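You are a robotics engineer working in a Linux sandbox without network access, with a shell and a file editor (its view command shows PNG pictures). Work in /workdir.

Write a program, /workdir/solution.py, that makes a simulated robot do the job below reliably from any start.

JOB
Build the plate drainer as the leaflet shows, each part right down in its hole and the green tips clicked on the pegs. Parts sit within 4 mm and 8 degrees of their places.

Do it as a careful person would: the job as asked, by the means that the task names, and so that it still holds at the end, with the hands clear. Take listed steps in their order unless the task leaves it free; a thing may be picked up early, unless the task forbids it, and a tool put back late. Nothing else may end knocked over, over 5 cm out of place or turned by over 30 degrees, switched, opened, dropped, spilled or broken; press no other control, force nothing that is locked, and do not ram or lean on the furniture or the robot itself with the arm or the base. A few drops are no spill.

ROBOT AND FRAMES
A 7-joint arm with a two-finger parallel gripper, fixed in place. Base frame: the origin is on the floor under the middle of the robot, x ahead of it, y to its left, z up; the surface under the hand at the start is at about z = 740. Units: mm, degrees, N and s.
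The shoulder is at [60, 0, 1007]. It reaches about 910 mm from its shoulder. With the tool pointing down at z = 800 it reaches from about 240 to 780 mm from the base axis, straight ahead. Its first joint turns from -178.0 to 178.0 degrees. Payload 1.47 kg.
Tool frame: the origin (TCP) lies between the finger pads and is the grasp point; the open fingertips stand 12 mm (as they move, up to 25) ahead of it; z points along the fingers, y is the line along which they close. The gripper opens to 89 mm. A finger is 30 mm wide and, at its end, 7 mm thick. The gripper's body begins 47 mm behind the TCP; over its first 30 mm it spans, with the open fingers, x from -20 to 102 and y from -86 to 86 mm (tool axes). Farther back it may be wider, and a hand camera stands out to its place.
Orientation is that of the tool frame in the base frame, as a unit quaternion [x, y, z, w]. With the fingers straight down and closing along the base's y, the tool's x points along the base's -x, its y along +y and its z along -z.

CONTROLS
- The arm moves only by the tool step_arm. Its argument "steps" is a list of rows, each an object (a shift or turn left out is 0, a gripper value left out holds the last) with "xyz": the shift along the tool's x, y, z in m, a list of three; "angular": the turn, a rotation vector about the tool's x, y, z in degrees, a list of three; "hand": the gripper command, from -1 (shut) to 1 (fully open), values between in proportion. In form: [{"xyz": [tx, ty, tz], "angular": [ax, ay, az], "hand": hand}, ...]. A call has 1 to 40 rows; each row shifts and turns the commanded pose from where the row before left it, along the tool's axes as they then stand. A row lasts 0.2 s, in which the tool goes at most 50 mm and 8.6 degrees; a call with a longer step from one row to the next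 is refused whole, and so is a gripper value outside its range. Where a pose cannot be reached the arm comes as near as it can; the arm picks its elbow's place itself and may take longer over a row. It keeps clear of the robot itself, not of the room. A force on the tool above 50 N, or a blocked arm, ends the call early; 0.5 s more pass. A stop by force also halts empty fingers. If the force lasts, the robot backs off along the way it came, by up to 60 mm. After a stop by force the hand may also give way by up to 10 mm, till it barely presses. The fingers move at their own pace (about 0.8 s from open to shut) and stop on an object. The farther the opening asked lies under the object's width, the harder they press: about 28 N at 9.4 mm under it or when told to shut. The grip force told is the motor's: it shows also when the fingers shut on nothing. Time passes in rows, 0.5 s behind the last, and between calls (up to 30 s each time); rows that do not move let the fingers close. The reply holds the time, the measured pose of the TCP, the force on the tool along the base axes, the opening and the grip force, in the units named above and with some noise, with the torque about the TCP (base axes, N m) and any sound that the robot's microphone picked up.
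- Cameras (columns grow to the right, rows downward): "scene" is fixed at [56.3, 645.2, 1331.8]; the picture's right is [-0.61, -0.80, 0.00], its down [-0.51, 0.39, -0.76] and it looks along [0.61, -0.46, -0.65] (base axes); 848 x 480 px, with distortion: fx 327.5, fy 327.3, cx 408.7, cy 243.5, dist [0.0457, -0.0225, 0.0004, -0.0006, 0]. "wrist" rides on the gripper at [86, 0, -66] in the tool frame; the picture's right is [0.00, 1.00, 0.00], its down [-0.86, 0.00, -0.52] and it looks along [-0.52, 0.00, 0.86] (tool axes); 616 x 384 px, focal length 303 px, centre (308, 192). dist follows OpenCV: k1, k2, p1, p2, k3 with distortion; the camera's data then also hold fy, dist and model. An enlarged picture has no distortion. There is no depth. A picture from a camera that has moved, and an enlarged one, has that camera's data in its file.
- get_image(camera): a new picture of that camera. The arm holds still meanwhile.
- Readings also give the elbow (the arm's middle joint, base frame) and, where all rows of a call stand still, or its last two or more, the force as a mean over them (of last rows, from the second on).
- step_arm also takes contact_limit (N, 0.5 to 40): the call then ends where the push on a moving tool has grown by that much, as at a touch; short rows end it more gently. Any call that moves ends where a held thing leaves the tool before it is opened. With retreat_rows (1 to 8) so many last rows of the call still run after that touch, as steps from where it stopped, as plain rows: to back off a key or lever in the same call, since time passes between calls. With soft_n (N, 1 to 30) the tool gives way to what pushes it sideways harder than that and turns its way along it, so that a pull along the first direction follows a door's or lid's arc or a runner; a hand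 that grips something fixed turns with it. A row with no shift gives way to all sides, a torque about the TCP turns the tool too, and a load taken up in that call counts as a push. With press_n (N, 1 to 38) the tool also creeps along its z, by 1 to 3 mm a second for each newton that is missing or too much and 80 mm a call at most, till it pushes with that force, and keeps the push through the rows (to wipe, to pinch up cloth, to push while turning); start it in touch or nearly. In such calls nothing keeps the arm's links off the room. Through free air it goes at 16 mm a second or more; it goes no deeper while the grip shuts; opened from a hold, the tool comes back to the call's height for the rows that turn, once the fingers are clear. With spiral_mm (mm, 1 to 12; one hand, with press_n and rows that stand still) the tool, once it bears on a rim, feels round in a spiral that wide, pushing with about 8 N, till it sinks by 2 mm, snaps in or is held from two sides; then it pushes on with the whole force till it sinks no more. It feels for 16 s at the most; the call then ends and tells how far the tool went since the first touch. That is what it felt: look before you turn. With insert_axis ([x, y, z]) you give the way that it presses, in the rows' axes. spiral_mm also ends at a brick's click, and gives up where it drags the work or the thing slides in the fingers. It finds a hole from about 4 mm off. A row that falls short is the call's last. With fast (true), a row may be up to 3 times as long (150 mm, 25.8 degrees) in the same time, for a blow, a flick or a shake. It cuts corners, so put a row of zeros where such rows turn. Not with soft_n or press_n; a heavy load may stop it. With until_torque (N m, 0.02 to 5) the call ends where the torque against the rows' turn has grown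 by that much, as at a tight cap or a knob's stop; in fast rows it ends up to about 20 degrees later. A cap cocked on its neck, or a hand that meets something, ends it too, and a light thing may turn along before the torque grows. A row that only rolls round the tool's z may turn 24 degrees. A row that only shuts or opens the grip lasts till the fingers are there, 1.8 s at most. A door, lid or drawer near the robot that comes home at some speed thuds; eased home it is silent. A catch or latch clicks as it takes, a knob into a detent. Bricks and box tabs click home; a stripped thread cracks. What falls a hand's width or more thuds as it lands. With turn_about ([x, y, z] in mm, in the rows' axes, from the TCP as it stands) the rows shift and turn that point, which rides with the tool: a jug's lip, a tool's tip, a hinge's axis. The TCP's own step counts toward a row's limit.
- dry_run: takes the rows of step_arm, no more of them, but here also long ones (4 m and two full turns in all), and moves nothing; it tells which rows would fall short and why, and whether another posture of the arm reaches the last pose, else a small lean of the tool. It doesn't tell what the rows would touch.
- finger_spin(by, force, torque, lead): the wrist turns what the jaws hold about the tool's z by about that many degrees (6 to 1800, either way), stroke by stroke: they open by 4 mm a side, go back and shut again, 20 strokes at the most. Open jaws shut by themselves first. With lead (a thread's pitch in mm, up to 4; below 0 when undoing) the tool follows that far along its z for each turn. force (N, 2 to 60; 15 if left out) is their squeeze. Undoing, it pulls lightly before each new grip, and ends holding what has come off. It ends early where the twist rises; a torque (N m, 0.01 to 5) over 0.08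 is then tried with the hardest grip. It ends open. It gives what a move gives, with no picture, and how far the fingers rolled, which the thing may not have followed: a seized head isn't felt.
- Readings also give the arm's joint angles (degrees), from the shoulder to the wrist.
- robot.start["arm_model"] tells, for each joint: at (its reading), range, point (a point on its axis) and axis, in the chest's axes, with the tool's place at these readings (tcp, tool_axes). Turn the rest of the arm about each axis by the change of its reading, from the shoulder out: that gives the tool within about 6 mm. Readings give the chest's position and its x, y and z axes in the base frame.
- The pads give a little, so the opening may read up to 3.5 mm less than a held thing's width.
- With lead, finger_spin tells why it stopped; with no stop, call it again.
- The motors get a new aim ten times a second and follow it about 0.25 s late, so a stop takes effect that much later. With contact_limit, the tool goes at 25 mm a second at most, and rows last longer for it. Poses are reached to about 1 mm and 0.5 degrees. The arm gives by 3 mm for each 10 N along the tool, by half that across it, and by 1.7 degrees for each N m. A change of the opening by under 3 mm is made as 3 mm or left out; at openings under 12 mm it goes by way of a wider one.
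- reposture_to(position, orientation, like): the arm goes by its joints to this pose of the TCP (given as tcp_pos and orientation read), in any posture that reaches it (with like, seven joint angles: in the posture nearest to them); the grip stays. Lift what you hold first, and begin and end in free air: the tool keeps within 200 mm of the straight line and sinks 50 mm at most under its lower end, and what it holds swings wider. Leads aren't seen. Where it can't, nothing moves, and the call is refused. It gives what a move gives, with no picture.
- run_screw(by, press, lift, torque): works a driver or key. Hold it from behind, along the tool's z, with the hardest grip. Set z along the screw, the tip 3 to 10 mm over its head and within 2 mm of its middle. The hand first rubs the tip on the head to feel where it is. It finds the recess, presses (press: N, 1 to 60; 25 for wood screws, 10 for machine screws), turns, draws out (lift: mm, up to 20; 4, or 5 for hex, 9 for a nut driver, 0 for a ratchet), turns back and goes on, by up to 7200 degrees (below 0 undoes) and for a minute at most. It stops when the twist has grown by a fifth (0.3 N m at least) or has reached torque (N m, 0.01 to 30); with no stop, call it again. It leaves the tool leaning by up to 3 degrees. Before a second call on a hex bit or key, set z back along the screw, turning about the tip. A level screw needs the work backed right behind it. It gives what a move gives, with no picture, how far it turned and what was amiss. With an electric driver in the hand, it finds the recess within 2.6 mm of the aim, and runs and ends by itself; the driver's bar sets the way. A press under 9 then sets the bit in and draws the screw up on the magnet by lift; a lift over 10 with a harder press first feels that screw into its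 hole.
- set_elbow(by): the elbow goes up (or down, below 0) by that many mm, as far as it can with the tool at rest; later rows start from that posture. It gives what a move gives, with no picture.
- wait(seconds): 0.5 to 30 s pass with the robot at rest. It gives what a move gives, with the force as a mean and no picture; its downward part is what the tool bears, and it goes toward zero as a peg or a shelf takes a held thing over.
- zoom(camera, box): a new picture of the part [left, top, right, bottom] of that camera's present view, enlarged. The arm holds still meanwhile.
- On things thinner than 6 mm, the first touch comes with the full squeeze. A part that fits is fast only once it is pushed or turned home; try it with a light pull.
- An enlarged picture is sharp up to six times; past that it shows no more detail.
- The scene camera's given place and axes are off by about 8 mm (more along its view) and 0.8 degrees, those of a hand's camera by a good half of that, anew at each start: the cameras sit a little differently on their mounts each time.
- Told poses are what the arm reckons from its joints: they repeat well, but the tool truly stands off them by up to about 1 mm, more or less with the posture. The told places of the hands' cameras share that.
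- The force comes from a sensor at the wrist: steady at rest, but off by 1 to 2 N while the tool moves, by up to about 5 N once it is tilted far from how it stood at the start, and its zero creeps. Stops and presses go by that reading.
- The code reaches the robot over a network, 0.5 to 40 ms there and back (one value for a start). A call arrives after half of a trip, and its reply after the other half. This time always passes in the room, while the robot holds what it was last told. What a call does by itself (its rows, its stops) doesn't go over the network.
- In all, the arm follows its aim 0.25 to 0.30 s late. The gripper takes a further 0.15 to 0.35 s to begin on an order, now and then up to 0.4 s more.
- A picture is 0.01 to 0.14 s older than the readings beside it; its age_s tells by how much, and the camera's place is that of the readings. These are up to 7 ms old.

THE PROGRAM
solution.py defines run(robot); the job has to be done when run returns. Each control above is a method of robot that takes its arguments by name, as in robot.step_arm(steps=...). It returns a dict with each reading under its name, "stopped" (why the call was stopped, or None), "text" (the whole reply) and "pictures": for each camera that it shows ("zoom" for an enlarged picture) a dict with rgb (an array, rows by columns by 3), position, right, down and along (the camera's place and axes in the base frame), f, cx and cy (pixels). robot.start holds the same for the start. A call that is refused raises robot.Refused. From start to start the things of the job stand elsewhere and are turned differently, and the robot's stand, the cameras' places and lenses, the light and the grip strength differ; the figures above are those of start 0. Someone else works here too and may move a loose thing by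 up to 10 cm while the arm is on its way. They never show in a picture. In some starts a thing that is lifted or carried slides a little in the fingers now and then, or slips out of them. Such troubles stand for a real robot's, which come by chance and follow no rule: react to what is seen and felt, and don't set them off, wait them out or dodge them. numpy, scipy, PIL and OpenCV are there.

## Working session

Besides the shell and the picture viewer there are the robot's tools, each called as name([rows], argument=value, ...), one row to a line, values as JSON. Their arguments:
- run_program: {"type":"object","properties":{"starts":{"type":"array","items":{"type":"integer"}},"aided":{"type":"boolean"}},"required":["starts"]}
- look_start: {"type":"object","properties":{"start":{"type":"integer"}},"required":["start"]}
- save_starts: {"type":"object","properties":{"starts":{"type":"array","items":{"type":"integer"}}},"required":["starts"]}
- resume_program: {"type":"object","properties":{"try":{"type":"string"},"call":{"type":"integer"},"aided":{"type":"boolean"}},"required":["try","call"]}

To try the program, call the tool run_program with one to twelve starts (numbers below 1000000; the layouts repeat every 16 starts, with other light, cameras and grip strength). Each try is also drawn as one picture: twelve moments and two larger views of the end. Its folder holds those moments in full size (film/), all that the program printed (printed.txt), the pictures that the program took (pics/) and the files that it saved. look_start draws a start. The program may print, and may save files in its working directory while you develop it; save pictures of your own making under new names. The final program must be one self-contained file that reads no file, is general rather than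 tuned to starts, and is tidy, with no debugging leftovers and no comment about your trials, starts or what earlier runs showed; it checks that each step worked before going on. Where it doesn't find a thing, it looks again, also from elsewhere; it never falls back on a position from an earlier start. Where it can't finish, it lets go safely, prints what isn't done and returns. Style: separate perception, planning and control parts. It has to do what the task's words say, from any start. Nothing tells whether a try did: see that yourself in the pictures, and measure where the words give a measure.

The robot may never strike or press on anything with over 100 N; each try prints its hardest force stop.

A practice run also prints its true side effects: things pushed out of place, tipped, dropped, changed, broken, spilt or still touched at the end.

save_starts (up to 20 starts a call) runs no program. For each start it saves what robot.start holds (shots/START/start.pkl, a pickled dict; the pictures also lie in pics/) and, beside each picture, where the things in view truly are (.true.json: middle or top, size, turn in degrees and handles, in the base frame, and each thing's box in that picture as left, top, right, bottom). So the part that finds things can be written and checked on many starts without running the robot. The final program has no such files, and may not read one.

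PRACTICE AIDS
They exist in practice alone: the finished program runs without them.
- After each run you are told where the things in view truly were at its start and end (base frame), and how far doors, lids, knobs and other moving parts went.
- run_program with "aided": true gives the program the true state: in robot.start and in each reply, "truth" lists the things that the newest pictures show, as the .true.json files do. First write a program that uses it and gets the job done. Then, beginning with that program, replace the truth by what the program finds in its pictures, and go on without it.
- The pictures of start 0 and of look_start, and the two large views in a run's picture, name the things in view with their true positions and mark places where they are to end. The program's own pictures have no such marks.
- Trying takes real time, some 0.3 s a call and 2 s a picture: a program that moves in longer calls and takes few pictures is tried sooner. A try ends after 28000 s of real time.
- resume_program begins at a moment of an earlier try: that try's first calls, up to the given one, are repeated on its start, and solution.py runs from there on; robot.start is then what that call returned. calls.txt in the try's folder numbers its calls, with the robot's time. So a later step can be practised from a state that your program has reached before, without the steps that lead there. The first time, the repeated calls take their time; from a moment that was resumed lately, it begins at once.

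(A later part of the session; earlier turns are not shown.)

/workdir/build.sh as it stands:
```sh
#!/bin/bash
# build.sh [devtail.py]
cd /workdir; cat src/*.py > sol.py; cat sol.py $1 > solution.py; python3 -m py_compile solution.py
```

View /workdir/runs/041_start150/film.png

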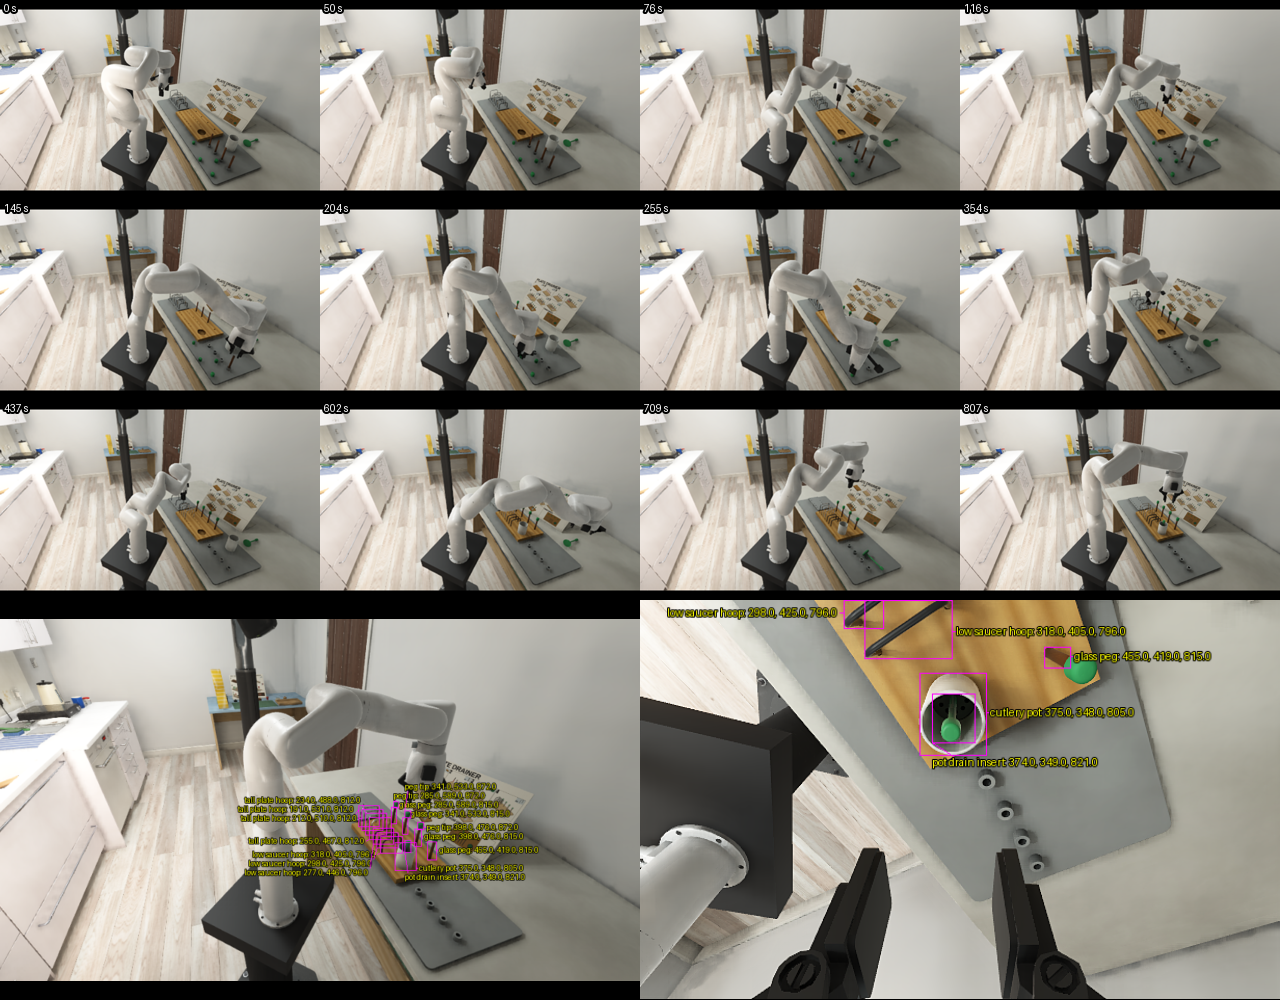

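```bash
cd /workdir && cat > ends.py <<'P'
import sys,glob,numpy as np,cv2
from PIL import Image,ImageDraw
ims=[]
for r in sorted(glob.glob(f'runs/{sys.argv[1]}_start*')):
    im=np.array(Image.open(sorted(glob.glob(r+'/film/*.png'))[-1]).convert('RGB')).astype(int)
    R,G,B=np.moveaxis(im,-1,0)
    g=((G-np.maximum(R,B))>25)&(G>60)
    wood=((R-B)>0.45*R)&(R>110)&((R-G)>15)
    n,lab,st,c=cv2.connectedComponentsWithStats(cv2.dilate((g).astype(np.uint8),np.ones((25,25))))
    best=max(range(1,n),key=lambda i:(wood&(lab==i)).sum()+(g&(lab==i)).sum())
    x,y=c[best]; y+=12
    p=Image.fromarray(im.astype(np.uint8)).crop((int(x-80),int(y-60),int(x+80),int(y+60))).resize((400,300),Image.LANCZOS)
    ImageDraw.Draw(p).text((4,4),r.split('_')[-1],fill=(255,0,0)); ims.append(p)
S=Image.new('RGB',(1600,300*((len(ims)+3)//4)))
for i,p in enumerate(ims): S.paste(p,(i%4*400,i//4*300))
S.save('tmp/ends.png')
P
python3 ends.py 041
```

```text
(no output)
```

View /workdir/tmp/ends.png

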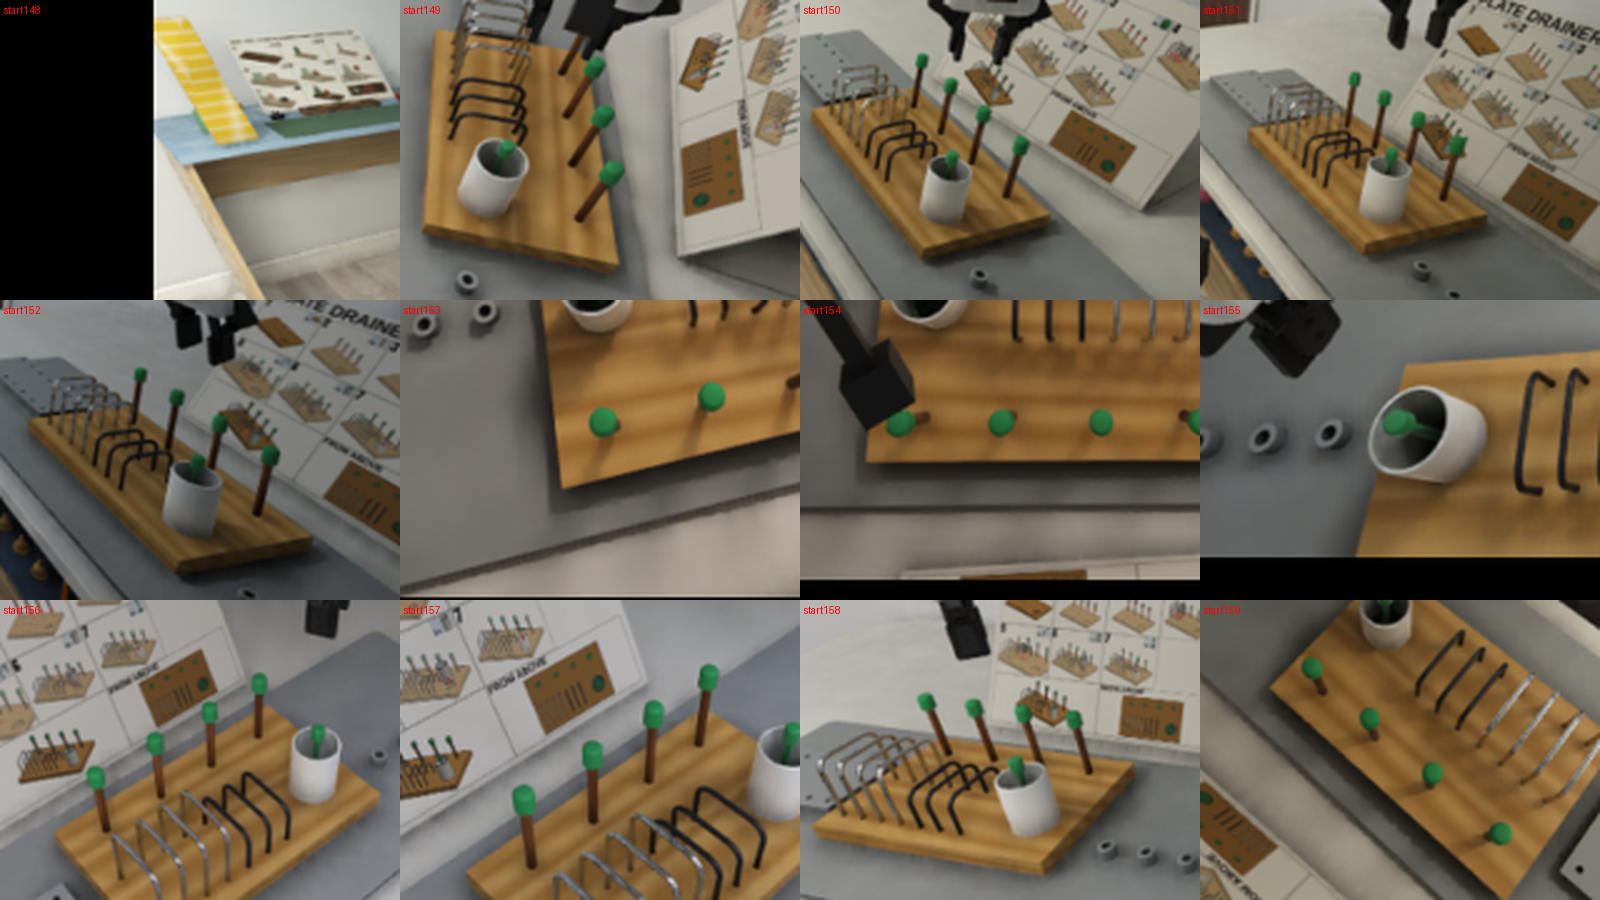

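```bash
cd /workdir && python3 - <<'P'
import glob
from PIL import Image
S=Image.new('RGB',(1280,800))
for j,s in enumerate((148,155)):
    r=f'runs/041_start{s}'
    S.paste(Image.open(sorted(glob.glob(r+'/film/*.png'))[-1]).convert('RGB'),(0,400*j))
    S.paste(Image.open(r+'/film.png').convert('RGB').crop((0 if s==155 else 640,600,640 if s==155 else 1280,1000)),(640,400*j))
S.save('tmp/m.png')
P
python3 - <<'P'
import numpy as np
# offsets of the listed hoops / pot from their places, the board frame taken from the pegs
runs={148:([(355,519),(525,349)],[(326,396),(305,417),(283,438),(262,460),(390,331),(368,353),(347,375)],(446,276),(446,275)),
149:([(518,265),(518,25)],[(410,199),(411,230),(411,260),(411,290),(411,140),(411,110),(411,169)],(410,30),(410,30)),
150:([(285,589),(455,419)],[(255,467),(234,488),(212,510),(191,531),(318,405),(298,425),(277,446)],(375,348),(374,349)),
151:([(285,589),(455,419)],[(255,466),(234,489),(212,508),(191,530),(319,403),(296,426),(276,445)],(375,347),(375,348)),
152:([(356,589),(525,419)],[(326,467),(305,488),(283,510),(262,531),(389,403),(368,424),(347,445)],(445,346),(444,346)),
153:([(250,624),(419,454)],[(220,502),(198,524),(177,545),(156,566),(262,458),(240,483),(283,439)],(339,383),(339,382)),
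154:([(355,589),(525,419)],[(326,467),(304,488),(283,510),(262,531),(389,403),(368,424),(346,445)],(445,346),(445,346)),
155:([(426,518),(596,349)],[(397,396),(375,418),(354,439),(333,460),(460,331),(439,353),(418,375)],(516,276),(514,275)),
156:([(568,265),(568,25)],[(461,200),(461,230),(460,260),(461,290),(460,110),(460,139),(460,170)],(459,31),(458,31)),
157:([(568,265),(568,26)],[(461,200),(460,230),(460,260),(460,290),(460,110),(460,142),(461,170)],(460,30),(460,31)),
158:([(285,519),(455,349)],[(255,396),(234,418),(213,439),(191,460),(319,332),(296,355),(276,375)],(375,275),(375,275)),
159:([(320,484),(490,313)],[(291,361),(269,382),(248,404),(227,425),(353,297),(333,319),(311,339)],(411,240),(410,241))}
H=np.array([(-40,145-30*i) for i in range(7)])
for s,(p,h,pot,ins) in runs.items():
    a,b=np.array(p,float); y=(a-b)/np.linalg.norm(a-b); x=np.array([y[1],-y[0]]); o=(a+b)/2-68*x
    L=lambda q:(np.array(q)-o)@np.array([x,y]).T
    print(s,np.linalg.norm(L(h)[:,None]-H,axis=2).min(1).max().round(1),np.linalg.norm(L(pot)-(-40,-115)).round(1),np.linalg.norm(L(ins)-(-40,-115)).round(1))
P
```

```text
148 2.5 1.1 1.7
149 1.4 0.0 0.0
150 2.2 1.7 2.8
151 2.2 0.7 1.7
152 1.0 0.3 1.0
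153 2.4 1.7 0.7
154 1.3 0.3 0.3
155 1.3 0.4 2.6
156 1.0 1.4 2.2
157 1.5 0.5 0.5
158 1.5 1.3 1.3
159 1.4 1.7 0.5
```

View /workdir/tmp/m.png

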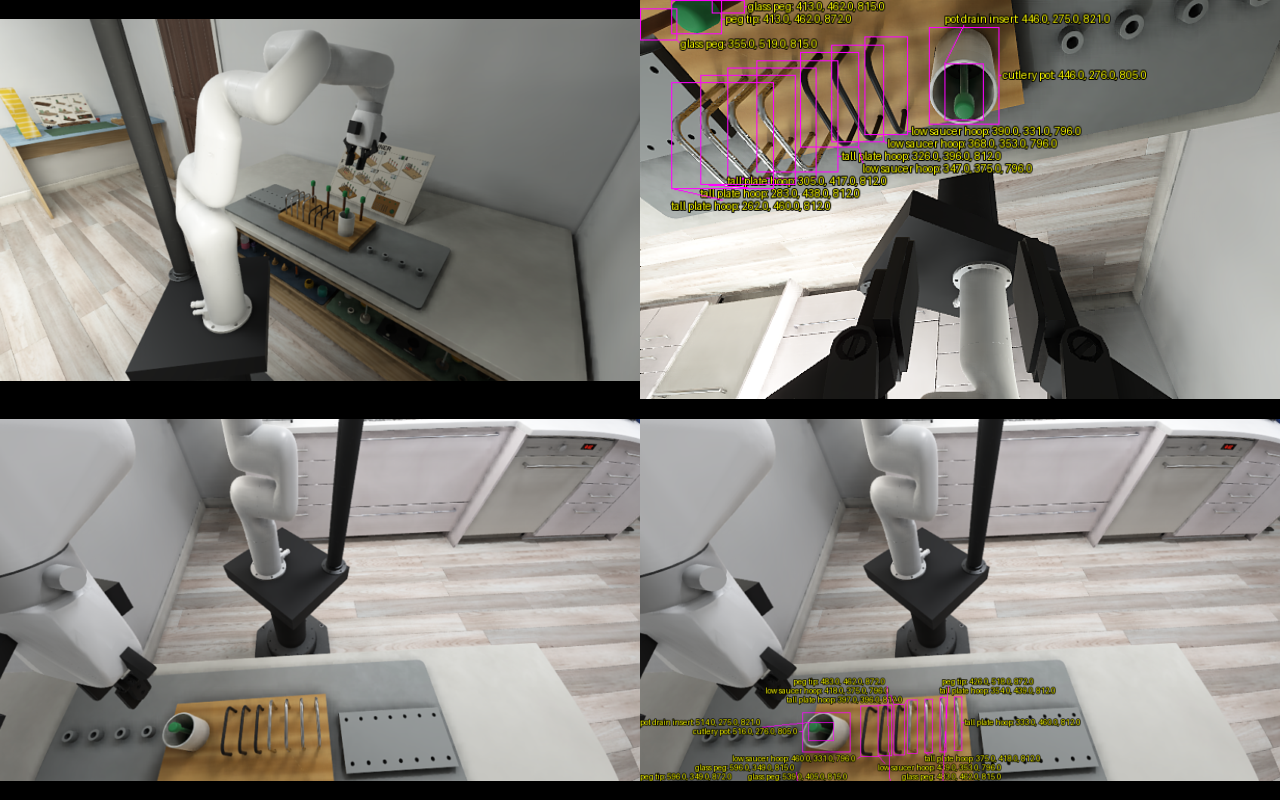

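```bash
cd /workdir && python3 - <<'P'
import glob,re
for r in sorted(glob.glob('runs/041_start*')):
    L=[l.split() for l in open(r+'/calls.txt') if l[0].isdigit()]
    z=[int(l[0]) for l in L if l[3]=='zoom'][0]
    g=[(int(l[0]),float(l[1])) for l in L if l[3]=='get_image' and int(l[0])>z]
    groups=[]
    for n,t in g:
        if groups and n-groups[-1][-1][0]<=4: groups[-1].append((n,t))
        else: groups.append([(n,t)])
    print(r[-3:],[(x[0][0],x[0][1],len(x)) for x in groups if len(x)>=4])
P
head -3 runs/041_start155/calls.txt; ls runs/041_start155/pics | grep png | tr '\n' ' '; cat runs/041_start155/printed.txt
```

```text
148 [(138, 257.7, 9)]
149 []
150 [(365, 542.1, 5), (433, 705.3, 5)]
151 []
152 []
153 [(320, 478.6, 7)]
154 [(117, 186.5, 5)]
155 []
156 []
157 [(348, 565.2, 7)]
158 []
159 []
1 1.8 s step_arm
2 4.2 s step_arm
3 4.2 s get_image
000_scene.png 000_wrist.png 003_wrist.png 006_wrist.png 008_wrist.png 011_wrist.png 013_wrist.png 016_wrist.png 018_wrist.png 021_wrist.png 024_wrist.png 026_wrist.png 029_wrist.png 031_wrist.png 034_wrist.png 037_wrist.png 039_wrist.png 042_wrist.png 044_wrist.png 048_zoom.png 058_zoom.png 059_zoom.png 070_zoom.png 074_zoom.png 083_zoom.png 084_zoom.png 095_zoom.png 099_zoom.png 108_zoom.png 109_zoom.png 119_zoom.png 123_zoom.png 132_zoom.png 133_zoom.png 143_zoom.png 146_zoom.png 153_zoom.png 164_zoom.png 168_zoom.png 174_zoom.png 185_zoom.png 189_zoom.png 198_zoom.png 209_zoom.png 211_zoom.png 213_zoom.png 217_zoom.png 224_zoom.png 226_zoom.png 227_wrist.png 238_zoom.png 244_zoom.png 252_zoom.png 262_zoom.png 265_zoom.png 274_zoom.png 283_zoom.png 286_zoom.png 296_zoom.png 299_zoom.png 308_zoom.png 317_zoom.png 320_zoom.png 329_zoom.png 339_zoom.png 343_zoom.png 351_zoom.png 361_zoom.png 366_zoom.png 374_zoom.png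 386_zoom.png 391_zoom.png 400_zoom.png 409_zoom.png 412_zoom.png 421_zoom.png 422_wrist.png 434_zoom.png 436_zoom.png 440_zoom.png 447_zoom.png 448_wrist.png 458_zoom.png The plate drainer is built.
```

```bash
cd /workdir && python3 - <<'P'
from PIL import Image,ImageDraw
import glob
S=Image.new('RGB',(1540,240*3))
fs=[f'runs/041_start155/pics/{n}.png' for n in ('168_zoom','189_zoom','213_zoom','238_zoom','227_wrist')]
for i,f in enumerate(fs):
    im=Image.open(f).convert('RGB').resize((308,192)); ImageDraw.Draw(im).text((2,2),f[14:],fill=(255,0,0)); S.paste(im,(308*i,0))
S=S.crop((0,0,1540,192)); S.save('tmp/m.png')
P
for s in 148 150 153 154 157; do echo $s; ls runs/041_start$s/pics | grep png | tr '\n' ' ' | sed 's/_zoom.png/z/g; s/_wrist.png/W/g' | cut -c100-; echo; done
```

```text
148
044W 047W 049W 052W 054W 057W 060W 062W 065W 067W 073z 082z 083z 093z 097z 106z 107z 117z 120z 127z 128z 138z 141z 150z 151z 161z 163W 165W 168W 170W 172W 174W 177W 179W 181W 183z 186z 189z 197z 199z 200W 211z 216z 223z 235z 238z 244z 255z 258z 267z 277z 280z 289z 298z 301z 311z 314z 322z 332z 335z 343z 353z 356z 364z 375z 378z 387z 391z 399z 400W 411z 416z 424z 425W 434z 440z 448z 457z 460z 469z 470W 481z 483z 486z 494z 495W 505z 

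150
070z 071z 082z 085z 092z 093z 104z 107z 114z 115z 126z 129z 136z 148z 152z 159z 170z 173z 180z 192z 195z 202z 213z 216z 225z 235z 238z 248z 251z 260z 270z 273z 283z 286z 295z 306z 309z 317z 328z 331z 340z 341W 351z 356z 364z 374z 379z 387z 388W 398z 401z 409W 411W 413W 415W 417W 419z 421z 425z 431z 432W 441z 443z 446z 448z 452z 458z 464z 469z 471z 474z 481W 484W 486W 488W 490W 492z 494z 496z 499z 507z 508W 514z 519z 527z 528W 538z 

153
061z 071z 072z 083z 087z 095z 096z 106z 109z 116z 117z 128z 131z 138z 149z 153z 159z 171z 174z 181z 192z 195z 202z 212z 216z 225z 235z 239z 248z 251z 260z 270z 273z 283z 286z 294z 304z 307z 316z 326z 330z 338z 339W 349z 354z 361W 363W 366W 368W 370W 372W 374W 377z 379z 382z 390z 391W 403z 406z 415z 425z 428z 437z 438W 447z 449z 452z 460z 461W 471z 

154
072z 073z 083z 090z 097z 098z 108z 112z 119z 120z 130z 133z 141W 143W 146W 148W 150W 153z 155z 158z 165z 176z 180z 186z 187W 198z 202z 208z 219z 223z 229z 240z 243z 252z 265z 268z 278z 281z 289z 299z 302z 312z 315z 323z 333z 336z 345z 349z 357z 367z 370z 378z 389z 393z 402z 412z 417z 426z 427W 436z 439z 446z 447W 456z 458z 460z 462z 466z 475z 481z 483z 486z 491z 498z 499W 507z 512z 519z 520W 531z 

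157
057z 067z 071z 080z 081z 092z 095z 102z 103z 104W 115z 118z 125z 126z 136z 140z 146z 156z 160z 167z 178z 181z 188z 198z 201z 203z 207z 215z 222z 224z 228z 234z 236z 248z 251z 260z 273z 278z 286z 297z 300z 309z 319z 322z 331z 341z 345z 354z 357z 366z 367W 376z 381z 389W 391W 393W 395W 397W 399W 402W 404z 406z 409z 417z 429z 433z 441z 442W 452z 455z 462z 463W 474z 476z 479z 486z 487W 498z 
```

View /workdir/tmp/m.png

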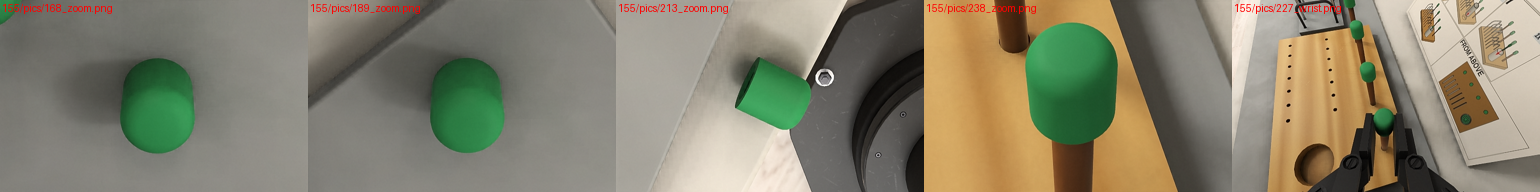

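```bash
cd /workdir && python3 mkdev.py && tail -5 solution.py | cut -c1-150
```

```text
        except Trouble as e:
            print('FAILED',seat.name,e); DEV['skip'].append(seat.kind); DEV['done']=len(DEV['skip'])>=int(OPT['keep']); s.withdraw()
    else: _fill(s,seat)
    if seat.name.replace(' ','')==OPT.get('upto'): DEV['done']=True
Builder.fill=_fill2
```

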